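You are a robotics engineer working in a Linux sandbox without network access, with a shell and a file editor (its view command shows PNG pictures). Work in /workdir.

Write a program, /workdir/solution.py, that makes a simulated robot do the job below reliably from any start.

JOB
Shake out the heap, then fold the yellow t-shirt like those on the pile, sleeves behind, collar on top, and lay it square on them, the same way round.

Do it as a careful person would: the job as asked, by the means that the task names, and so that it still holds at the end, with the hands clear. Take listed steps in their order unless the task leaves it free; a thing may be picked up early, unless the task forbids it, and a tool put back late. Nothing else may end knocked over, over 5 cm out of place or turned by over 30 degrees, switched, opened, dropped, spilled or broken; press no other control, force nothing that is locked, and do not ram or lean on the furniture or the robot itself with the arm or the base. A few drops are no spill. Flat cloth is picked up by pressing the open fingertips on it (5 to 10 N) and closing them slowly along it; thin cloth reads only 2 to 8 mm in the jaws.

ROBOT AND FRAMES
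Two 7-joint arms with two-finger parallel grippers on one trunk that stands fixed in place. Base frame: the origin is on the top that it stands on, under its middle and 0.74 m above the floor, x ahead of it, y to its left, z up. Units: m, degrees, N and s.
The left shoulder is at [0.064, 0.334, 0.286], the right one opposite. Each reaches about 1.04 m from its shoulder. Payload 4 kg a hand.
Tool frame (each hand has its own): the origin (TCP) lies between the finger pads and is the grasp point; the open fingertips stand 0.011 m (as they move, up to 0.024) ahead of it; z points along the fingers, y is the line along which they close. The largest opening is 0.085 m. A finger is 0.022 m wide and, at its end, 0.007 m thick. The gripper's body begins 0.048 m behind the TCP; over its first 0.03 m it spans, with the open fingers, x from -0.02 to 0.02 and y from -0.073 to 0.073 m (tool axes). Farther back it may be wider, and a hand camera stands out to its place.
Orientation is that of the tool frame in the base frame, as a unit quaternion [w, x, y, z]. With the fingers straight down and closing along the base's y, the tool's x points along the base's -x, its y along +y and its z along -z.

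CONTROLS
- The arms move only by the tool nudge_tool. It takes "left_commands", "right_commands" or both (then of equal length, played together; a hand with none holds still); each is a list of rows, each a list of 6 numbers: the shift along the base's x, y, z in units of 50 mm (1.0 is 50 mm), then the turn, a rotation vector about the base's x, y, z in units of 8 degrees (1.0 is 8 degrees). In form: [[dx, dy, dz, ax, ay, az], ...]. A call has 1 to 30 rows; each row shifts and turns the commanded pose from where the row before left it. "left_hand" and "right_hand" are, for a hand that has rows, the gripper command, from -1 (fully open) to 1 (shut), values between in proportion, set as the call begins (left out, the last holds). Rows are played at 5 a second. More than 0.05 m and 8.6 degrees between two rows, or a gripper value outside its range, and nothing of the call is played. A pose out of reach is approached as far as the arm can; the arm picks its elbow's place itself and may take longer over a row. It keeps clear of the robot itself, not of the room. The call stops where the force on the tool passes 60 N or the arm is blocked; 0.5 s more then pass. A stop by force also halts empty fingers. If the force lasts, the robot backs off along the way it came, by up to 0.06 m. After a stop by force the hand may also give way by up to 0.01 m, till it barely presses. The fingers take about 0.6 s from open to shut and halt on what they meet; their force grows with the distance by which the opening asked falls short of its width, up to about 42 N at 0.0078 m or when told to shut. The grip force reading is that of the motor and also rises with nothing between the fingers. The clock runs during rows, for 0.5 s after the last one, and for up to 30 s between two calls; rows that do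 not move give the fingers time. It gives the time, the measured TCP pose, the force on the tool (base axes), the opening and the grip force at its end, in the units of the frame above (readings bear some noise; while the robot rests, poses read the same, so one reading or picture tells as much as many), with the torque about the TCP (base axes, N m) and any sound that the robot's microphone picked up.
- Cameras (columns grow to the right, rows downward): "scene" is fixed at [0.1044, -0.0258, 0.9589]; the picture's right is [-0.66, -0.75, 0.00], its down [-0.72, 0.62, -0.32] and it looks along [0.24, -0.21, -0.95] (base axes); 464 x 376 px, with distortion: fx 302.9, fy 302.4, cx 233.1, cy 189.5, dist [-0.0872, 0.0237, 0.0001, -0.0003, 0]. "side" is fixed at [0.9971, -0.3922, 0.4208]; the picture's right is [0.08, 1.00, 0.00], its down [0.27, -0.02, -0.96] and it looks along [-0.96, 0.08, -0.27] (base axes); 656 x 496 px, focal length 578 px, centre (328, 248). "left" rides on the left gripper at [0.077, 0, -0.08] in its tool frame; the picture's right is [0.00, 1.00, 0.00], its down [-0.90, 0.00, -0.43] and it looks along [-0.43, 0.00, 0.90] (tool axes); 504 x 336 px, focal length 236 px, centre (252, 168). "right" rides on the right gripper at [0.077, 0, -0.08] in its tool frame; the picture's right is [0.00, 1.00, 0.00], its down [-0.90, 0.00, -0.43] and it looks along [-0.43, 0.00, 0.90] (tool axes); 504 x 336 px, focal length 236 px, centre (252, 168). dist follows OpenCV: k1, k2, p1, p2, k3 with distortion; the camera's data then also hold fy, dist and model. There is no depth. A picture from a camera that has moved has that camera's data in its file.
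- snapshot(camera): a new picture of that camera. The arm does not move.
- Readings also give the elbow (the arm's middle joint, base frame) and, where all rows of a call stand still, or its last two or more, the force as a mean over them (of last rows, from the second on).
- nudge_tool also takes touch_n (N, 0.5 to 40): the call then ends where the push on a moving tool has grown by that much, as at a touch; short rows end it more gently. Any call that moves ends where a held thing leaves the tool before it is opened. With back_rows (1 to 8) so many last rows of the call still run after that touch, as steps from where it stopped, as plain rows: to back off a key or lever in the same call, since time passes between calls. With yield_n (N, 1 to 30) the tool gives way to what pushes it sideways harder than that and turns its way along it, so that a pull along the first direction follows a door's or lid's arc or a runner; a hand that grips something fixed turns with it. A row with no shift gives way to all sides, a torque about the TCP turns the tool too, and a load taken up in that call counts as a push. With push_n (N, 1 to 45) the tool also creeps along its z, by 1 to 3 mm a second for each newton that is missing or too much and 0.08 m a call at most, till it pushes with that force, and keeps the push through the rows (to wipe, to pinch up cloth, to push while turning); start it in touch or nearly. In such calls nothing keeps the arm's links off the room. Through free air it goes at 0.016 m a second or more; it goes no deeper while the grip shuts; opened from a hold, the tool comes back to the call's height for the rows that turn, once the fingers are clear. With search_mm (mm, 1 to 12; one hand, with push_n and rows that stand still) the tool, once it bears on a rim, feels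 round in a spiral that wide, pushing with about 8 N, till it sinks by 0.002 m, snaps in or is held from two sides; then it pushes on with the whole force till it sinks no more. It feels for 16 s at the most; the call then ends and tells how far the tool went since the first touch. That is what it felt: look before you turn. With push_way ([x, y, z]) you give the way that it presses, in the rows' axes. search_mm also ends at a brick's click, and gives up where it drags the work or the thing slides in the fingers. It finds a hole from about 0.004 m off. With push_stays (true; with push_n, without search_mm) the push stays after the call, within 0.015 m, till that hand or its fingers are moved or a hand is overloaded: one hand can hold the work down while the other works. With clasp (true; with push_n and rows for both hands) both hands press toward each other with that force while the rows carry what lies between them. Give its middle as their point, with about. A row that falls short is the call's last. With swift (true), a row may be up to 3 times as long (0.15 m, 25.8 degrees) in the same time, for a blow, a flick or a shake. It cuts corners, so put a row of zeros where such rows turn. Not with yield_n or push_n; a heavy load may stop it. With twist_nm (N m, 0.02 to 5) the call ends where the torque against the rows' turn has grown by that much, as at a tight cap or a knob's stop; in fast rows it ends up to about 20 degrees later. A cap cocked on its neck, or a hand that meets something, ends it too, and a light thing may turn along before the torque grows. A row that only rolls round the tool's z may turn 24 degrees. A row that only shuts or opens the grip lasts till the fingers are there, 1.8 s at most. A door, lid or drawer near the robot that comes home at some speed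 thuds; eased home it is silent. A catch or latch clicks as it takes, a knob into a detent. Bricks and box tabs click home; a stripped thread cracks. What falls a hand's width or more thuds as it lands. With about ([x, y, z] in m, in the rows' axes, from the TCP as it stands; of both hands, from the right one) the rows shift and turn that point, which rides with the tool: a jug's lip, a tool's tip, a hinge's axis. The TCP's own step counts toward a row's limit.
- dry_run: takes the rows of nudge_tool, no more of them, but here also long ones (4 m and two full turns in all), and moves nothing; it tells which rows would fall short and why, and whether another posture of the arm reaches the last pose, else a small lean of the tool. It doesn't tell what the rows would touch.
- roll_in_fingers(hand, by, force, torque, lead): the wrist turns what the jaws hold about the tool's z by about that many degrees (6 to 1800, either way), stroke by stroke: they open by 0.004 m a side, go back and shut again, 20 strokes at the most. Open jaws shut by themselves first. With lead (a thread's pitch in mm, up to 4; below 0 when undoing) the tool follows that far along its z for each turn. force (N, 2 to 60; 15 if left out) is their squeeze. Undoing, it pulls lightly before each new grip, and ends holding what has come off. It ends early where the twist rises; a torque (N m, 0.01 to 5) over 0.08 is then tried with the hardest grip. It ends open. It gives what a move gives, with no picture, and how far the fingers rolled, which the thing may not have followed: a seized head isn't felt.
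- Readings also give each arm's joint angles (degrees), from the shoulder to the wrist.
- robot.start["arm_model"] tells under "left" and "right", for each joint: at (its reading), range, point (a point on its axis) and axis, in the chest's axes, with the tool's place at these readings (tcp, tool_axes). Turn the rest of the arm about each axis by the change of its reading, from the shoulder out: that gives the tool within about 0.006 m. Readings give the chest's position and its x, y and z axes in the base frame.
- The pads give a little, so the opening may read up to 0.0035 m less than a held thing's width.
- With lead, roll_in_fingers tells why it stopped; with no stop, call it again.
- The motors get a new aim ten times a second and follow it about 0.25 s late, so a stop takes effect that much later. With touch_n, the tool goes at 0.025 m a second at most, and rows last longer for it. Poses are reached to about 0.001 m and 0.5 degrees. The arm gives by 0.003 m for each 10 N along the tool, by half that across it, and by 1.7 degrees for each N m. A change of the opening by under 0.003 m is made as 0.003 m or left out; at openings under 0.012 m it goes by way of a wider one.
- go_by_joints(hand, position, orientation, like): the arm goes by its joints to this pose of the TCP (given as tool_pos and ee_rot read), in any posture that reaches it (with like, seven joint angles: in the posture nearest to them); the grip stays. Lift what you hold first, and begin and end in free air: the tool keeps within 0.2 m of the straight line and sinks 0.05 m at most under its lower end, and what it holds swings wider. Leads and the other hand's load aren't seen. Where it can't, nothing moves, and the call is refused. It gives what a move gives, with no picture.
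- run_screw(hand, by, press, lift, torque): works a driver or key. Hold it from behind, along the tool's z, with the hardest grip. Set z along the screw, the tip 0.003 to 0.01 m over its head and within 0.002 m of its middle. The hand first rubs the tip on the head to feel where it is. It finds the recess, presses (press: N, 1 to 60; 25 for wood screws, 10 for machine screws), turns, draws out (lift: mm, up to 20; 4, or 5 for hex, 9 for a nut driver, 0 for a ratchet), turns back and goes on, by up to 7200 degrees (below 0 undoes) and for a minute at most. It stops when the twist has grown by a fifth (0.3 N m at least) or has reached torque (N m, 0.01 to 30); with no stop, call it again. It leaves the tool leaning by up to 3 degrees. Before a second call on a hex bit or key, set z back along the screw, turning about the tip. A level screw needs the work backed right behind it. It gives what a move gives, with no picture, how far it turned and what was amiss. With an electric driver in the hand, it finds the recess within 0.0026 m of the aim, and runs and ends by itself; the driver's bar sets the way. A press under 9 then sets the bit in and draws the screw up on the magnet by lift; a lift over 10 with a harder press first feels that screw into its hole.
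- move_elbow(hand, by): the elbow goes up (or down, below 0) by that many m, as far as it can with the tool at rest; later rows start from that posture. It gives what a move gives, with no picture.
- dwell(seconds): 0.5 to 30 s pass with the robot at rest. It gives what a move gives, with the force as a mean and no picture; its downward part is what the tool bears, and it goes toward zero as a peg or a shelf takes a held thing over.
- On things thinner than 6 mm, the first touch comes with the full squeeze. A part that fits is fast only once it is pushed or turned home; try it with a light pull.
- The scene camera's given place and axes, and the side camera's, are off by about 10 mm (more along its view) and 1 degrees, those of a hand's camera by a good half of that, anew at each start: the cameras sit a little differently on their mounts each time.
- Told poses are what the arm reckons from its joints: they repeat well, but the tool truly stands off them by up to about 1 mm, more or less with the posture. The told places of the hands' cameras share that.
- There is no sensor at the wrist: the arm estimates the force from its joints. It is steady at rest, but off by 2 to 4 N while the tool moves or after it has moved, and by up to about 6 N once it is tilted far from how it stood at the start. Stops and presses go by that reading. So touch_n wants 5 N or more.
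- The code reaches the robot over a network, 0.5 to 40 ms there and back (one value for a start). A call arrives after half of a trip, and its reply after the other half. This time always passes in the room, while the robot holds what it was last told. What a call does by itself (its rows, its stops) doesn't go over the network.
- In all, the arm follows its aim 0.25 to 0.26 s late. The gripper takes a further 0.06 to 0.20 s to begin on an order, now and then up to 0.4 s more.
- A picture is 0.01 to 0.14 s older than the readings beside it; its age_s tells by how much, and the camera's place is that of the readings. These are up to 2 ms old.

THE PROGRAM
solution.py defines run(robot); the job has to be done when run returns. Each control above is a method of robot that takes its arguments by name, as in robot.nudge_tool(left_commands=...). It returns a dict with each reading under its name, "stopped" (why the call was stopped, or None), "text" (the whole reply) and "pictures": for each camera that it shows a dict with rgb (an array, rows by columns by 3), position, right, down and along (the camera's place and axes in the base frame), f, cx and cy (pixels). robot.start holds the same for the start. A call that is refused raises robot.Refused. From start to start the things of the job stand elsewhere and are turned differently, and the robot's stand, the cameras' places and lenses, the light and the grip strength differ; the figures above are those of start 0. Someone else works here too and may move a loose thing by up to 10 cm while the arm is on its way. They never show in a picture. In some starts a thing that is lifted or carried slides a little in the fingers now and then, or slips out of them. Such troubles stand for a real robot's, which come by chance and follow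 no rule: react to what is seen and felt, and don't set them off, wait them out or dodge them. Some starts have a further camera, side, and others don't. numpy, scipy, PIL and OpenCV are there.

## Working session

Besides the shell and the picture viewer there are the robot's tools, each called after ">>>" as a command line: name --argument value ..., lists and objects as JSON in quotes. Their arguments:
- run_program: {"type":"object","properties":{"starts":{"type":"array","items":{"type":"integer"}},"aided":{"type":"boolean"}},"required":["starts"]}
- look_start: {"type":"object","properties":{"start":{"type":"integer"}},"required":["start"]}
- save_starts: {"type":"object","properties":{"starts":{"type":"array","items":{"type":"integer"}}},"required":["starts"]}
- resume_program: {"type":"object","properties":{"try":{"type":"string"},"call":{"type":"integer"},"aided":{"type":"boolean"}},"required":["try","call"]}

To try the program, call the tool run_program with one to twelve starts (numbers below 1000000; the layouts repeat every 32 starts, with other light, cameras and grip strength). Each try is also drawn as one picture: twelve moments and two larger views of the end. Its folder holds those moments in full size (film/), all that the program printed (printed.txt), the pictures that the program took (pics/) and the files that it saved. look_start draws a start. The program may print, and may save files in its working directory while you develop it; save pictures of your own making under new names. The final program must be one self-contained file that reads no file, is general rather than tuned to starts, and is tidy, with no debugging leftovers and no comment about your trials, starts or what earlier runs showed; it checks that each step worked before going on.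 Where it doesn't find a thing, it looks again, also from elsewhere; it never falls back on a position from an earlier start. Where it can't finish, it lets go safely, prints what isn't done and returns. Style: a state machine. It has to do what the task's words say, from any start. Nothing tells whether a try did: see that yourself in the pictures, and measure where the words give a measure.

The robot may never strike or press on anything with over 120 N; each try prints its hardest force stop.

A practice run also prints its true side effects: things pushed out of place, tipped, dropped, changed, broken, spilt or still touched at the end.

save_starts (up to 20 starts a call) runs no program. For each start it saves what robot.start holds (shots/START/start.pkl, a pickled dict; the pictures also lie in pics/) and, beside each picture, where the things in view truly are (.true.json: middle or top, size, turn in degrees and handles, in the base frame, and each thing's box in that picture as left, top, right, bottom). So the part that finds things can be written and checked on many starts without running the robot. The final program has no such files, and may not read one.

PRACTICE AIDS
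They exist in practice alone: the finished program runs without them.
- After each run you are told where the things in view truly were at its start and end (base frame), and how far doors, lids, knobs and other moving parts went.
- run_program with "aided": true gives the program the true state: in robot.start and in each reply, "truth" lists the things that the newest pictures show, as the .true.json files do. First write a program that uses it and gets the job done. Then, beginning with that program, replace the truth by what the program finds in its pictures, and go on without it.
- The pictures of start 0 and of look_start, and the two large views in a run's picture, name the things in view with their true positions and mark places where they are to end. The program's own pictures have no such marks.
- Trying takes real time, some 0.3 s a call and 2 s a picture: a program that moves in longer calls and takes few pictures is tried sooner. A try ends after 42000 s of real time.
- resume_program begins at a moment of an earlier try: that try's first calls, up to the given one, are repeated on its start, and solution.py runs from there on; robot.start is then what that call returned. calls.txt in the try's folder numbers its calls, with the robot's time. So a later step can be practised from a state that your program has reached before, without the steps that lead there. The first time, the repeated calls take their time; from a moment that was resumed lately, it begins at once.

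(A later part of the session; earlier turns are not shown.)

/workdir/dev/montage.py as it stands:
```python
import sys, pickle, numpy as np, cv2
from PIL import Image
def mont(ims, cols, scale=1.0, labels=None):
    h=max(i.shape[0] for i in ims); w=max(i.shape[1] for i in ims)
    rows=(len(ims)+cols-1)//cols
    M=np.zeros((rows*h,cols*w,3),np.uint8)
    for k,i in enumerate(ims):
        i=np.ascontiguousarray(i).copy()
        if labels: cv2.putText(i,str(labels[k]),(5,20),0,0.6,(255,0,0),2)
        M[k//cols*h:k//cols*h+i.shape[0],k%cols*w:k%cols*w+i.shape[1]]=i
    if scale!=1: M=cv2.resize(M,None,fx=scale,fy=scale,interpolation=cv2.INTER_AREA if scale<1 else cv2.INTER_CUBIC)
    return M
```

View /workdir/view/scenes0.png

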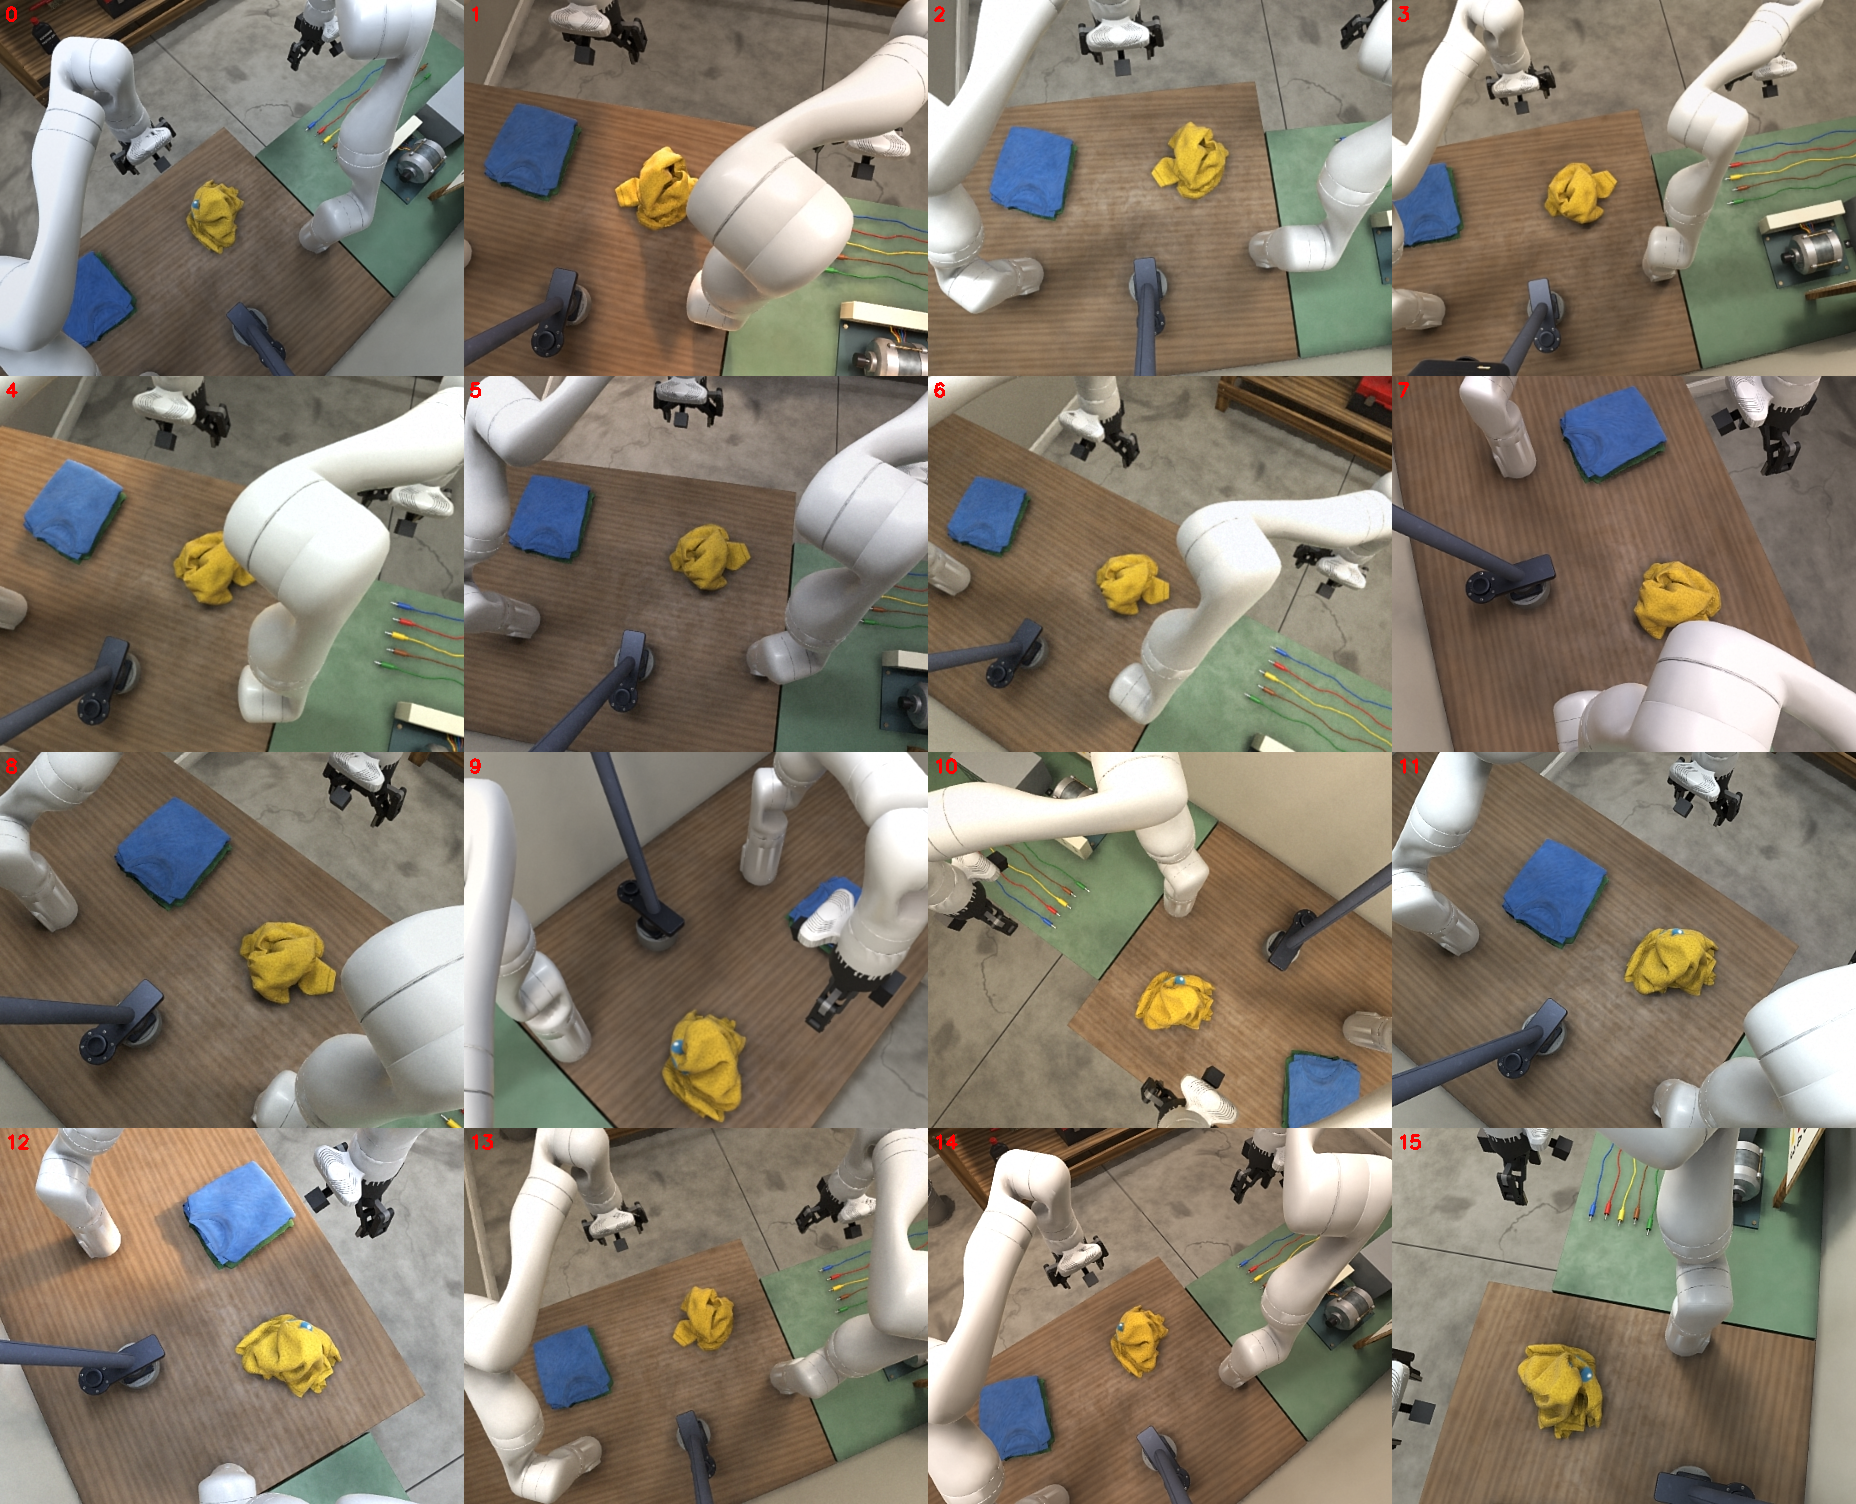

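View /workdir/view/scenes16.png

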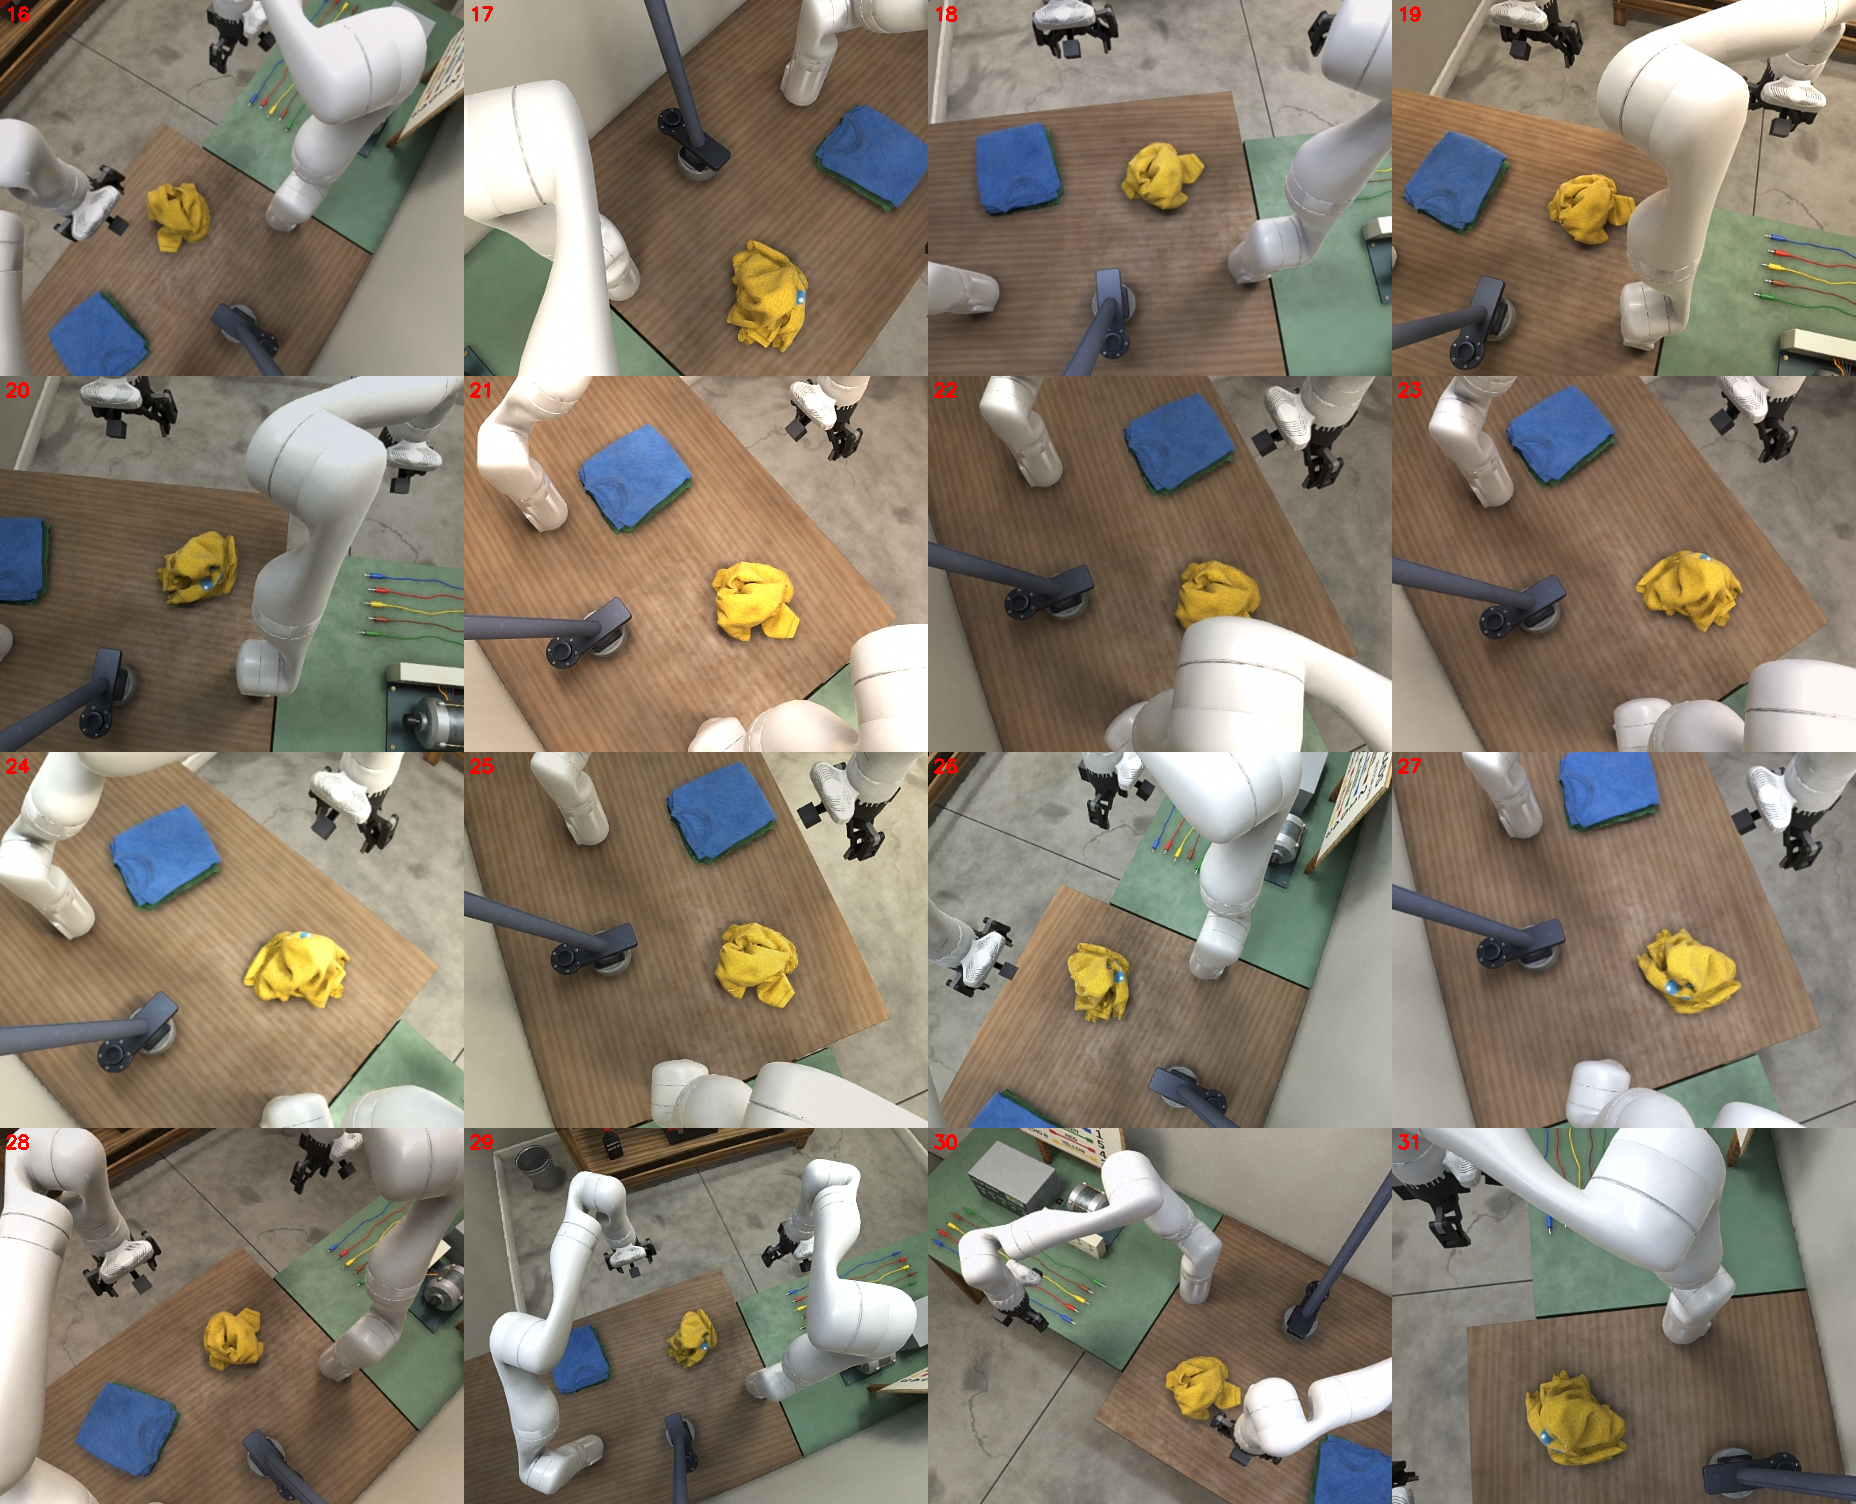

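```bash
cd /workdir; python3 - <<'E'
import sys; sys.path.insert(0,'dev')
from montage import *
import json
S=[pickle.load(open(f'shots/{i}/start.pkl','rb')) for i in range(32)]
Image.fromarray(mont([s['pictures']['side']['rgb'] for s in S[:12]],4,0.7,list(range(12)))).save(f'view/sides.png')
for i,s in enumerate(S):
    p=s['pictures']['side']; l=s['pictures']['left']
    t=[t for t in json.load(open(f'shots/{i}/pics/000_scene.true.json'))['things'] if 'yellow t' in t['name']][0]
    print(i,p['position'],p['along'],p['f'],l['f'],l['rgb'].shape,s['pictures']['right']['f'],t['neck'],t['own_corners'])
E
```

```text
0 [ 0.9971 -0.3922  0.4208] [-0.9598  0.0761 -0.2701] 577.9 235.8 (336, 504, 3) 235.8 [0.415, -0.195, 0.002] [[0.243, -0.138, 0.002], [0.319, -0.119, 0.001], [0.341, -0.24, 0.001], [0.263, -0.069, 0.003]]
1 [0.9458 0.0092 0.3699] [-0.8953 -0.383  -0.2273] 681.4 235.8 (336, 504, 3) 235.8 [0.332, -0.13, 0.058] [[0.337, -0.232, 0.002], [0.307, -0.187, 0.002], [0.315, -0.054, 0.001], [0.388, -0.178, 0.005]]
2 [ 0.9712 -0.0144  0.4668] [-0.8587 -0.3918 -0.3304] 596.8 235.8 (336, 504, 3) 235.8 [0.331, -0.13, 0.058] [[0.337, -0.232, 0.002], [0.307, -0.188, 0.002], [0.315, -0.054, 0.001], [0.388, -0.178, 0.005]]
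3 [ 0.9827 -0.3331  0.5026] [-0.9329  0.0141 -0.3597] 588.0 235.8 (336, 504, 3) 235.8 [0.298, -0.174, 0.058] [[0.293, -0.072, 0.002], [0.323, -0.117, 0.002], [0.315, -0.25, 0.001], [0.242, -0.126, 0.005]]
4 [0.7192 0.3048 0.3225] [-0.6563 -0.7326 -0.1805] 664.5 235.8 (336, 504, 3) 235.8 [0.298, -0.174, 0.058] [[0.293, -0.072, 0.002], [0.323, -0.117, 0.002], [0.315, -0.25, 0.001], [0.242, -0.126, 0.005]]
5 [ 0.9847 -0.4548  0.4821] [-0.8916  0.3222 -0.3182] 681.4 235.8 (336, 504, 3) 235.8 [0.298, -0.174, 0.058] [[0.293, -0.072, 0.002], [0.323, -0.117, 0.002], [0.315, -0.25, 0.001], [0.242, -0.126, 0.005]]
6 [ 0.8867 -0.6534  0.5453] [-0.7486  0.5437 -0.3794] 681.4 235.8 (336, 504, 3) 235.8 [0.298, -0.174, 0.058] [[0.293, -0.072, 0.002], [0.323, -0.117, 0.002], [0.315, -0.25, 0.001], [0.242, -0.126, 0.005]]
7 [ 1.0276 -0.1573  0.3691] [-0.9654 -0.1577 -0.2079] 593.2 235.8 (336, 504, 3) 235.8 [0.298, -0.174, 0.058] [[0.293, -0.072, 0.002], [0.323, -0.117, 0.002], [0.315, -0.25, 0.001], [0.242, -0.126, 0.005]]
8 [ 0.9493 -0.4977  0.5187] [-0.8466  0.3922 -0.3597] 681.4 235.8 (336, 504, 3) 235.8 [0.298, -0.174, 0.058] [[0.293, -0.072, 0.002], [0.323, -0.117, 0.002], [0.315, -0.25, 0.001], [0.242, -0.126, 0.005]]
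9 [ 0.9583 -0.4235  0.4844] [-0.9154  0.2198 -0.3374] 653.7 235.8 (336, 504, 3) 235.8 [0.215, -0.109, 0.002] [[0.387, -0.167, 0.002], [0.311, -0.185, 0.001], [0.289, -0.064, 0.001], [0.367, -0.235, 0.003]]
10 [ 0.9455 -0.467   0.5447] [-0.8876  0.2329 -0.3973] 612.8 235.8 (336, 504, 3) 235.8 [0.215, -0.109, 0.002] [[0.387, -0.167, 0.002], [0.311, -0.185, 0.001], [0.289, -0.064, 0.001], [0.367, -0.235, 0.003]]
11 [ 0.9938 -0.1882  0.5349] [-0.9174 -0.0506 -0.3947] 681.4 235.8 (336, 504, 3) 235.8 [0.415, -0.195, 0.002] [[0.243, -0.138, 0.002], [0.319, -0.119, 0.001], [0.341, -0.24, 0.001], [0.263, -0.069, 0.003]]
12 [ 0.9251 -0.6206  0.5367] [-0.8094  0.4572 -0.3686] 630.7 235.8 (336, 504, 3) 235.8 [0.415, -0.195, 0.002] [[0.243, -0.137, 0.002], [0.319, -0.119, 0.001], [0.341, -0.24, 0.001], [0.263, -0.069, 0.003]]
13 [ 1.0013 -0.2766  0.5412] [-0.9152  0.084  -0.3941] 652.0 235.8 (336, 504, 3) 235.8 [0.331, -0.13, 0.058] [[0.337, -0.232, 0.002], [0.307, -0.188, 0.002], [0.315, -0.054, 0.001], [0.388, -0.178, 0.005]]
14 [ 0.9508 -0.52    0.4233] [-0.9145  0.3041 -0.2667] 658.5 235.8 (336, 504, 3) 235.8 [0.415, -0.195, 0.002] [[0.243, -0.137, 0.002], [0.319, -0.119, 0.001], [0.341, -0.24, 0.001], [0.263, -0.069, 0.003]]
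15 [0.7733 0.3006 0.3241] [-0.701  -0.6939 -0.1644] 681.4 235.8 (336, 504, 3) 235.8 [0.215, -0.109, 0.002] [[0.387, -0.167, 0.002], [0.311, -0.185, 0.001], [0.289, -0.064, 0.001], [0.367, -0.235, 0.003]]
16 [ 0.8725 -0.246   0.5175] [-0.8982 -0.0651 -0.4347] 648.5 235.8 (336, 504, 3) 235.8 [0.332, -0.13, 0.058] [[0.337, -0.232, 0.002], [0.307, -0.187, 0.002], [0.315, -0.054, 0.001], [0.388, -0.178, 0.005]]
17 [ 0.9503 -0.6619  0.368 ] [-0.7867  0.5897 -0.1828] 681.4 235.8 (336, 504, 3) 235.8 [0.415, -0.195, 0.002] [[0.243, -0.137, 0.002], [0.319, -0.119, 0.001], [0.341, -0.24, 0.001], [0.263, -0.069, 0.003]]
18 [0.7584 0.6612 0.6696] [-0.4769 -0.7755 -0.4136] 681.4 235.8 (336, 504, 3) 235.8 [0.298, -0.174, 0.058] [[0.293, -0.072, 0.002], [0.323, -0.117, 0.002], [0.315, -0.25, 0.001], [0.242, -0.126, 0.005]]
19 [ 0.9459 -0.3079  0.5156] [-0.9176  0.1033 -0.3839] 669.3 235.8 (336, 504, 3) 235.8 [0.298, -0.174, 0.058] [[0.293, -0.072, 0.002], [0.323, -0.117, 0.002], [0.315, -0.25, 0.001], [0.242, -0.126, 0.005]]
20 [ 0.9842 -0.3664  0.4445] [-0.9474  0.1274 -0.2936] 634.6 235.8 (336, 504, 3) 235.8 [0.215, -0.109, 0.002] [[0.387, -0.167, 0.002], [0.311, -0.185, 0.001], [0.289, -0.064, 0.001], [0.367, -0.235, 0.003]]
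21 [ 1.0492 -0.3384  0.4641] [-0.9482  0.123  -0.2928] 581.1 235.8 (336, 504, 3) 235.8 [0.298, -0.174, 0.058] [[0.293, -0.072, 0.002], [0.323, -0.117, 0.002], [0.315, -0.25, 0.001], [0.242, -0.126, 0.005]]
22 [ 0.9503 -0.1112  0.4994] [-0.9071 -0.1961 -0.3725] 681.4 235.8 (336, 504, 3) 235.8 [0.298, -0.174, 0.058] [[0.293, -0.072, 0.002], [0.323, -0.117, 0.002], [0.315, -0.25, 0.001], [0.242, -0.126, 0.005]]
23 [0.6095 0.4035 0.4251] [-0.567  -0.7661 -0.3027] 681.4 235.8 (336, 504, 3) 235.8 [0.415, -0.195, 0.002] [[0.243, -0.137, 0.002], [0.319, -0.119, 0.001], [0.341, -0.24, 0.001], [0.263, -0.069, 0.003]]
24 [ 1.1865 -0.8447  0.6628] [-0.7948  0.4878 -0.3612] 681.4 235.8 (336, 504, 3) 235.8 [0.415, -0.195, 0.002] [[0.243, -0.138, 0.002], [0.319, -0.119, 0.001], [0.341, -0.24, 0.001], [0.263, -0.069, 0.003]]
25 [ 0.9016 -0.6743  0.5125] [-0.7855  0.5201 -0.3355] 676.2 235.8 (336, 504, 3) 235.8 [0.298, -0.174, 0.058] [[0.293, -0.072, 0.002], [0.323, -0.117, 0.002], [0.315, -0.25, 0.001], [0.242, -0.126, 0.005]]
26 [0.7035 0.2872 0.4144] [-0.6531 -0.6974 -0.2952] 681.4 235.8 (336, 504, 3) 235.8 [0.215, -0.109, 0.002] [[0.387, -0.167, 0.002], [0.311, -0.185, 0.001], [0.289, -0.064, 0.001], [0.367, -0.235, 0.003]]
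27 [ 0.9068 -0.8076  0.3616] [-0.7602  0.6285 -0.1643] 681.4 235.8 (336, 504, 3) 235.8 [0.215, -0.109, 0.002] [[0.387, -0.167, 0.002], [0.311, -0.185, 0.001], [0.289, -0.064, 0.001], [0.367, -0.235, 0.003]]
28 [ 0.994  -0.4033  0.4348] [-0.9354  0.2241 -0.2734] 609.6 235.8 (336, 504, 3) 235.8 [0.298, -0.174, 0.058] [[0.293, -0.072, 0.002], [0.323, -0.117, 0.002], [0.315, -0.25, 0.001], [0.242, -0.126, 0.005]]
29 [ 0.9636 -0.4814  0.54  ] [-0.8579  0.3446 -0.3812] 681.4 235.8 (336, 504, 3) 235.8 [0.215, -0.109, 0.002] [[0.387, -0.167, 0.002], [0.311, -0.185, 0.001], [0.289, -0.064, 0.001], [0.367, -0.235, 0.003]]
30 [ 0.9461 -0.6088  0.5254] [-0.8304  0.4279 -0.3569] 621.5 235.8 (336, 504, 3) 235.8 [0.331, -0.13, 0.058] [[0.337, -0.232, 0.002], [0.307, -0.188, 0.002], [0.315, -0.054, 0.001], [0.388, -0.178, 0.005]]
31 [ 0.9013 -0.7028  0.3588] [-0.7007  0.6919 -0.1741] 681.4 235.8 (336, 504, 3) 235.8 [0.415, -0.195, 0.002] [[0.243, -0.138, 0.002], [0.319, -0.119, 0.001], [0.341, -0.24, 0.001], [0.263, -0.069, 0.003]]
```

View /workdir/view/sides.png

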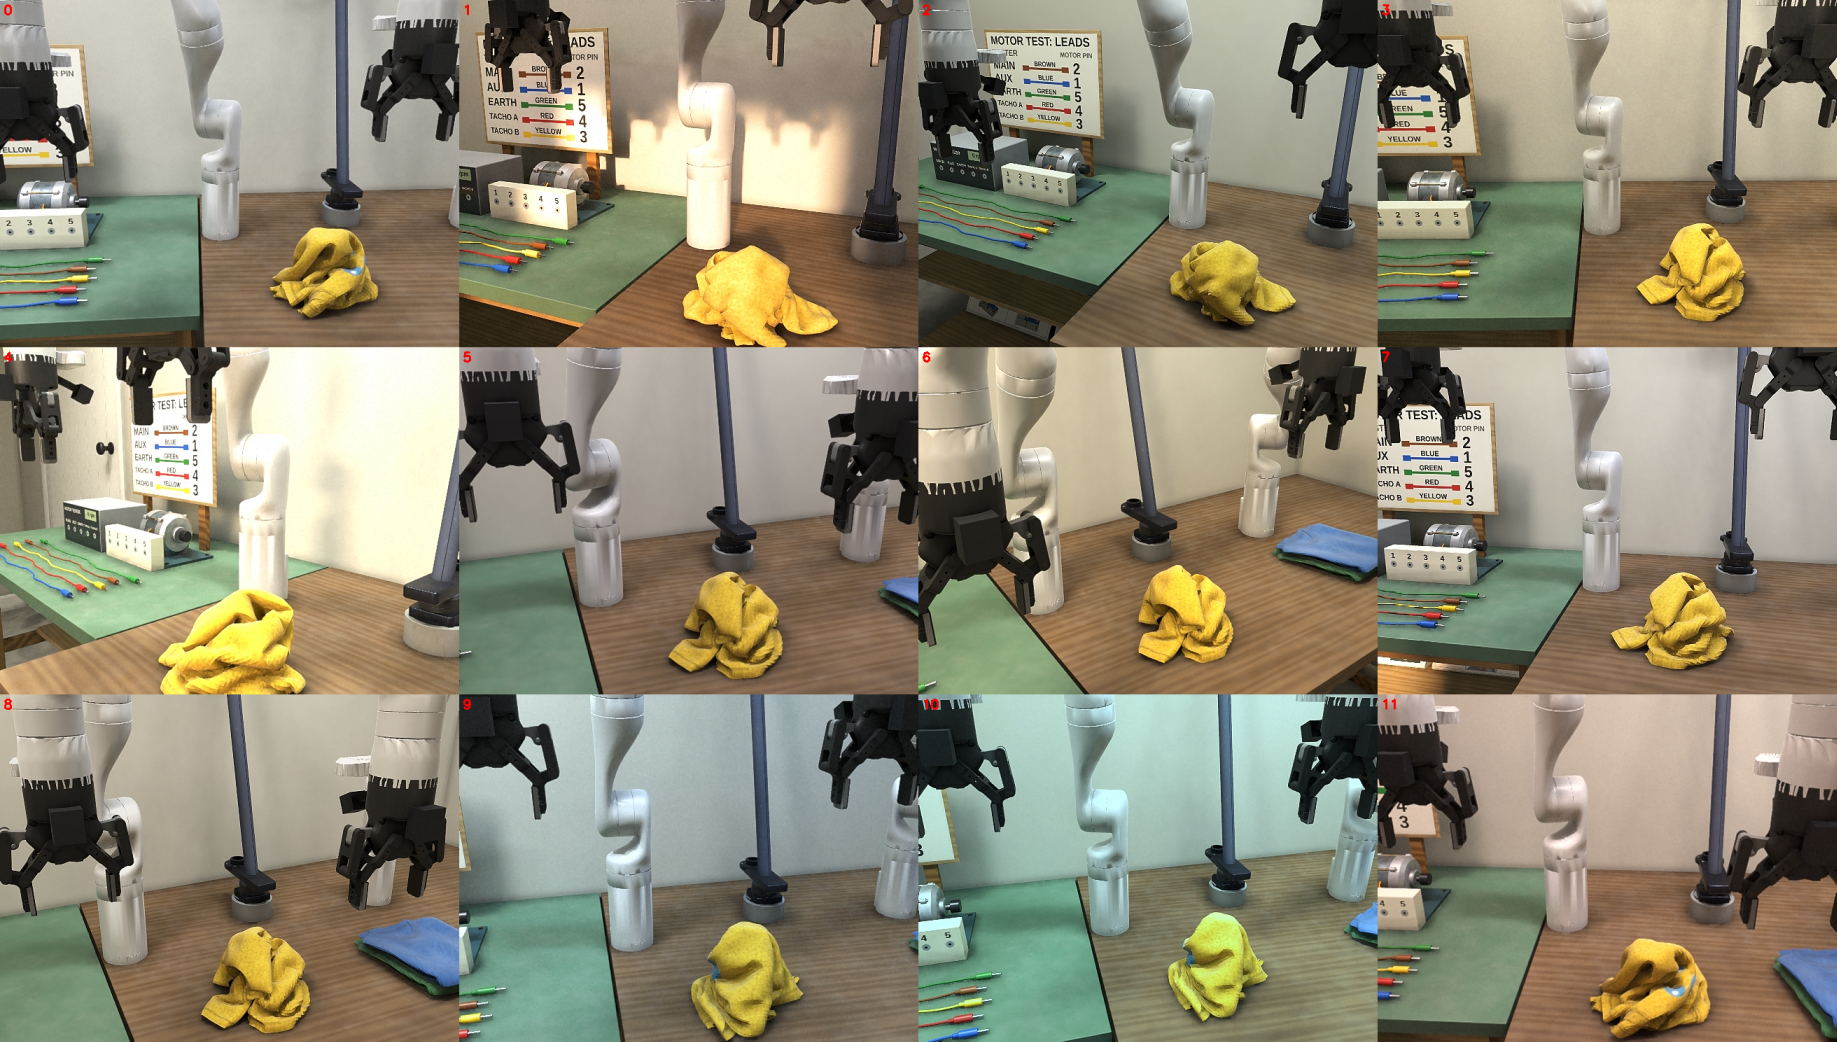

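```bash
cd /workdir; cat > dev/base.py <<'E'
import time, pickle
import numpy as np
import cv2
from scipy.spatial.transform import Rotation as Rot

SIDES = ("left", "right")
DOWN = Rot.from_quat([0, 1, 0, 0])

def down(yaw=0.0, pitch=0.0, roll=0.0):
    """fingers down; pitch>0 tips the fingers toward +x (before yaw); roll>0 toward +y"""
    return Rot.from_euler("z", yaw, degrees=True) * Rot.from_euler("x", roll, degrees=True) * Rot.from_euler("y", -pitch, degrees=True) * DOWN

def cam_pose(eye, target, down_hint):
    """tool pose that puts the hand camera at eye looking at target"""
    eye=np.array(eye,float); a=np.array(target,float)-eye; a/=np.linalg.norm(a)
    d=np.array(down_hint,float); d-=a*(d@a); d/=np.linalg.norm(d)
    r=np.cross(d,a)
    C=np.array([[0,1,0],[-0.9035,0,-0.4286],[-0.4286,0,0.9035]]).T
    R=Rot.from_matrix(np.array([r,d,a]).T@C.T)
    return eye-R.apply([0.077,0,-0.08]),R

class Bot:
    def __init__(s, robot):
        s.robot=robot; s.last=robot.start; s.log=[]; s.n=0; s.t0=time.time()
    def pos(s,h): return np.array(s.last[h+"_tool_pos"],float)
    def rot(s,h):
        w,x,y,z=s.last[h+"_ee_rot"]; return Rot.from_quat([x,y,z,w])
    def note(s,r,tag=''):
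        if 'left_tool_pos' in r: s.last=r
        s.n+=1
        print(s.n,tag,'t',r.get('time'),'real %.0f'%(time.time()-s.t0),'stop',r.get('stopped'),*[(h[0],r.get(h+'_tool_pos'),r.get(h+'_opening'),r.get(h+'_ft_force')) for h in SIDES], list(r.get('pictures',{})))
        return r
    def nudge(s,tag='',**k):
        return s.note(s.robot.nudge_tool(**k),tag)
    def rows(s,h,pose,n):
        p,R=pose
        if p is None: p=s.pos(h)
        dp=(np.array(p,float)-s.pos(h))/0.05
        dr=np.zeros(3) if R is None else (R*s.rot(h).inv()).as_rotvec(degrees=True)/8
        return [list(map(float,np.r_[dp,dr]/n))]*n
    def move(s,left=None,right=None,step=0.04,turn=8,lg=None,rg=None,minrows=1,**k):
        goals={h:g for h,g in (("left",left),("right",right)) if g is not None}
        n=minrows
        for h,g in goals.items():
            r=np.array(s.rows(h,g,1)[0])
            n=max(n,int(np.ceil(max(np.linalg.norm(r[:3])*0.05/step,np.linalg.norm(r[3:])*8/turn))))
        rows={h:s.rows(h,g,n) for h,g in goals.items()}
        if lg is not None: k['left_hand']=lg
        if rg is not None: k['right_hand']=rg
        for i in range(0,n,30):
            r=s.nudge('move',**{h+"_commands":v[i:i+30] for h,v in rows.items()},**k)
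            if r['stopped']: print(r['text']); break
        return r
    def grip(s,h,g,n=4,**k):
        hs=SIDES if h=='both' else (h,)
        for x in hs: k[x+"_commands"]=[[0]*6]*n; k[x+"_hand"]=g
        return s.nudge('grip',**k)
    def snap(s,c,tag=''):
        r=s.robot.snapshot(camera=c)
        s.n+=1
        print(s.n,'snap',c,tag,'real %.0f'%(time.time()-s.t0))
        s.log.append((tag,c,r['pictures'][c],r.get('truth'),{k:v for k,v in s.last.items() if k not in('pictures','text')}))
        return r['pictures'][c]
    def save(s):
        pickle.dump(s.log,open('log.pkl','wb'))
E
cat > dev/exp1.py <<'E'
def run(robot):
    b=Bot(robot)
    print(robot.start.get('truth'))
    b.move(left=cam_pose([0.33,0.21,0.42],[0.33,0.21,0],[1,0,0]),right=cam_pose([0.31,-0.2,0.5],[0.31,-0.2,0],[1,0,0]))
    print(b.last['text'])
    b.snap('left');b.snap('right')
    b.move(left=cam_pose([0.3,0.21,0.27],[0.3,0.21,0],[1,0,0]))
    b.snap('left')
    b.move(left=([0.35,0.3,0.35],down()),right=([0.324,-0.142,0.2],down()))
    b.move(right=([0.324,-0.142,0.07],down()))
    b.grip('right',1)
    b.move(right=([0.324,-0.142,0.6],down()))
    b.snap('side');b.snap('scene');b.snap('right')
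    b.move(left=cam_pose([0.33,0.38,0.35],[0.324,-0.142,0.35],[0,0,1]))
    b.snap('left')
    b.save()
E
cat dev/base.py dev/exp1.py > solution.py
```

```text
(no output)
```

>>> run_program --starts '[0]' --aided true

```text
start 0: the program ran to its end; ended at 23 s after 14 calls; force stops 0; side effects: tw tee is still touched; picture: runs/004_start0/film.png
truly, at the start (base frame, m): yellow t-shirt middle [0.324, -0.142, 0.035], its own corners (two of the hem, then the upper outer ends) [[0.243, -0.138, 0.002], [0.319, -0.119, 0.001], [0.341, -0.24, 0.001], [0.263, -0.069, 0.003]], the middle of its top edge [0.415, -0.195, 0.002], 17% lying open; blue plug middle [0.345, -0.614, 0.006], turned 90.0 degrees; red plug middle [0.307, -0.626, 0.006], turned 90.0 degrees; yellow plug middle [0.269, -0.614, 0.006], turned 90.0 degrees; brown plug middle [0.231, -0.626, 0.006], turned 90.0 degrees; green plug middle [0.193, -0.602, 0.006], turned 90.0 degrees
truly, at the end (base frame, m): yellow t-shirt middle [0.32, -0.142, 0.369], its own corners (two of the hem, then the upper outer ends) [[0.294, -0.181, 0.266], [0.291, -0.119, 0.355], [0.377, -0.177, 0.286], [0.242, -0.132, 0.194]], the middle of its top edge [0.424, -0.149, 0.294], 13% lying open; folded blue t-shirt middle [0.375, 0.314, 0.031], turned 90.0 degrees; folded green t-shirt middle [0.367, 0.311, 0.01], turned 87.0 degrees
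foot_top_z': [0.0, 0.013]}, {'name': 'yellow plug', 'centre': [0.269, -0.614, 0.006], 'size': [0.013, 0.013, 0.058], 'yaw': 90.0, 'tilt': 90, 'foot_top_z': [0.0, 0.013]}, {'name': 'brown plug', 'centre': [0.231, -0.626, 0.006], 'size': [0.013, 0.013, 0.058], 'yaw': 90.0, 'tilt': 90, 'foot_top_z': [0.0, 0.013]}, {'name': 'green plug', 'centre': [0.193, -0.602, 0.006], 'size': [0.013, 0.013, 0.058], 'yaw': 90.0, 'tilt': 90, 'foot_top_z': [0.0, 0.013]}]
1 move t 3.7 real 11 stop None ('l', [0.3659, 0.2093, 0.3146], 0.0853, [0.4, 1.8, -0.2]) ('r', [0.3452, -0.1999, 0.3941], 0.0853, [2.2, -1.4, 0.7]) []
time: 3.7
left_tool_pos: [0.3659, 0.2093, 0.3146]
left_ee_rot: [-0.221, 0.001, 0.975, -0.001]
left_ft_force: [0.4, 1.8, -0.2]
left_moment: [-0.06, 0.1, 0.26]
left_opening: 0.0853
left_grip_force: 0.1
left_joint angles: [6.9, 21.9, -12.1, 83.9, -3.7, 98.7, 161.3]
left_elbow: [0.2163, 0.3169, 0.6771]
right_tool_pos: [0.3452, -0.1999, 0.3941]
right_ee_rot: [-0.219, 0.001, 0.976, 0.0]
right_ft_force: [2.2, -1.4, 0.7]
right_moment: [0.16, 0.22, -0.27]
right_opening: 0.0853
right_grip_force: 0.1
right_joint angles: [57.6, 24.4, 64.6, 77.1, -20.0, 117.0, -175.4]
right_elbow: [0.1631, -0.1843, 0.6671]
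left joints allow a turn about the tool's z of: [20.0, -360.0]
right joints allow a turn about the tool's z of: [0.0, -360.0]
chest position: [-0.0, -0.0, 0.2859]
chest axes: [[1.0, 0.0, 0.0], [0.0, 1.0, 0.0], [0.0, 0.0, 1.0]]
2 snap left  real 12
3 snap right  real 13
4 move t 5.2 real 16 stop None ('l', [0.3346, 0.2103, 0.1648], 0.0853, [0.2, 2.5, 1.5]) ('r', [0.3452, -0.1999, 0.3941], 0.0853, [2.3, -1.3, 0.6]) []
5 snap left  real 17
6 move t 7.1 real 21 stop None ('l', [0.3499, 0.2997, 0.35], 0.0853, [-0.8, 0.7, -0.2]) ('r', [0.3241, -0.1419, 0.2009], 0.0853, [0.4, -0.4, 0.9]) []
7 move t 8.6 real 40 stop None ('l', [0.35, 0.2993, 0.3495], 0.0853, [-0.8, 0.8, -0.2]) ('r', [0.3243, -0.1424, 0.0694], 0.0853, [1.6, -0.5, 1.3]) []
8 grip t 12.1 real 148 stop None ('l', [0.35, 0.2993, 0.3495], 0.0853, [-0.8, 0.8, -0.2]) ('r', [0.3239, -0.1421, 0.0699], 0.0105, [0.7, -0.7, 2.0]) []
9 move t 15.0 real 242 stop None ('l', [0.35, 0.2993, 0.3495], 0.0853, [-0.7, 0.7, 0.0]) ('r', [0.3243, -0.1425, 0.4879], 0.0105, [1.8, -0.9, -1.8]) []
10 snap side  real 244
11 snap scene  real 246
12 snap right  real 247
13 move t 22.7 real 463 stop None ('l', [0.3295, 0.274, 0.3864], 0.0853, [1.4, 0.7, -4.0]) ('r', [0.3243, -0.1424, 0.4878], 0.0105, [0.9, -0.3, -1.5]) []
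14 snap left  real 465
```

View /workdir/runs/004_start0/film.png

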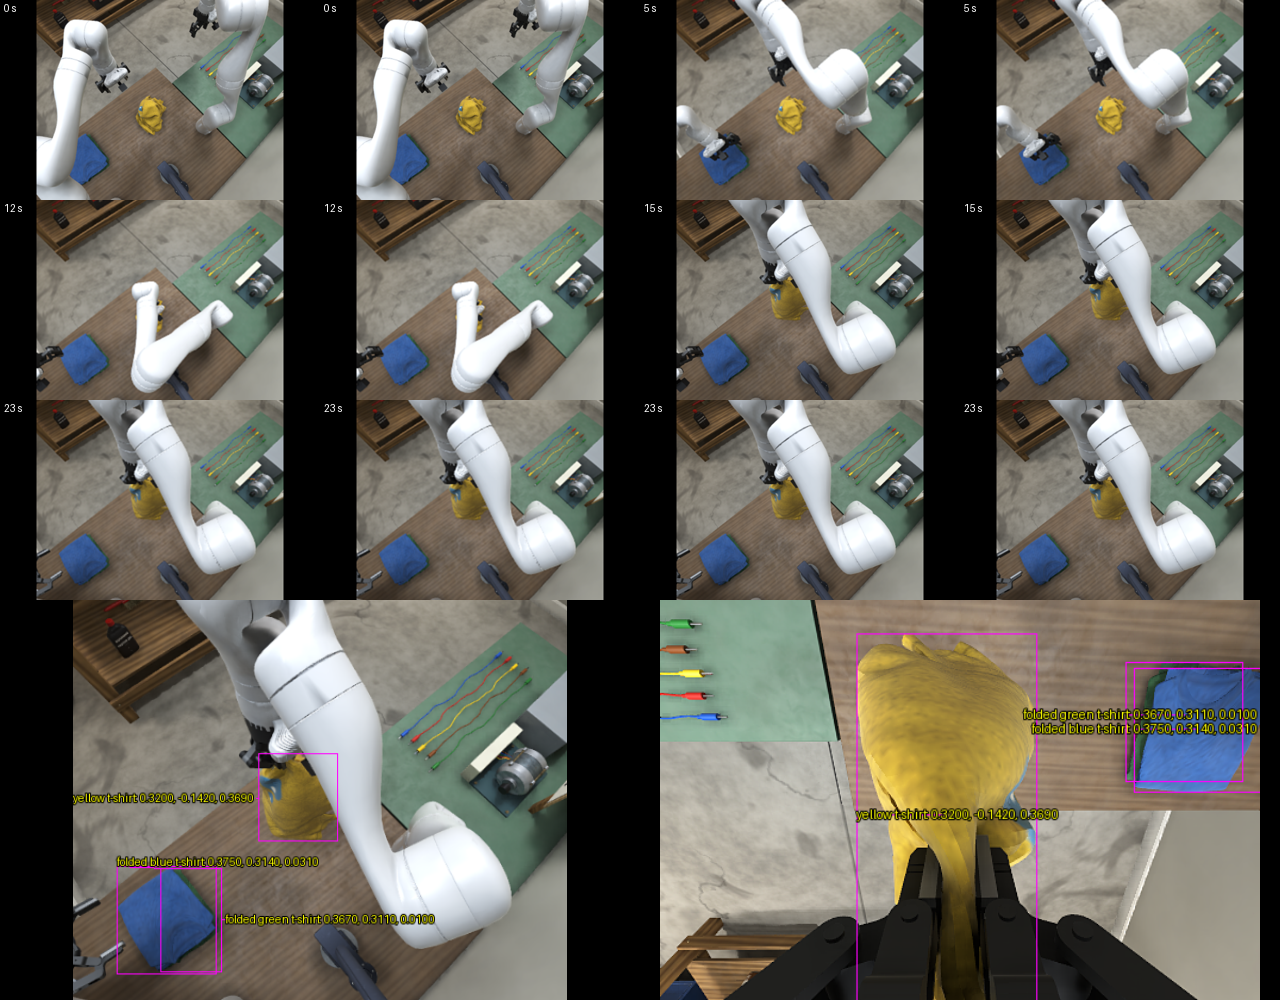

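```bash
cd /workdir; ls -R runs/004_start0; cat runs/004_start0/calls.txt | cut -c1-300; python3 -c "import mujoco; print(mujoco.__version__)"; lscpu | head -20
```

```text
runs/004_start0:
calls.txt
film
film.png
log.pkl
pics
printed.txt
solution.py

runs/004_start0/film:
00_0s.png
01_0s.png
02_5s.png
03_5s.png
04_12s.png
05_12s.png
06_15s.png
07_15s.png
08_23s.png
09_23s.png
10_23s.png
11_23s.png

runs/004_start0/pics:
000_left.json
000_left.png
000_right.json
000_right.png
000_scene.json
000_scene.png
000_side.json
000_side.png
002_left.json
002_left.png
003_right.json
003_right.png
006_left.json
006_left.png
012_side.json
012_side.png
013_scene.json
013_scene.png
014_right.json
014_right.png
017_left.json
017_left.png
1 3.7 s nudge_tool
2 3.7 s snapshot
3 3.8 s snapshot
4 5.2 s nudge_tool
5 5.2 s snapshot
6 7.1 s nudge_tool
7 8.6 s nudge_tool
8 12.1 s nudge_tool
9 15.0 s nudge_tool
10 15.0 s snapshot
11 15.0 s snapshot
12 15.0 s snapshot
13 22.7 s nudge_tool
14 22.7 s snapshot
3.10.0bash: lscpu: command not found
```

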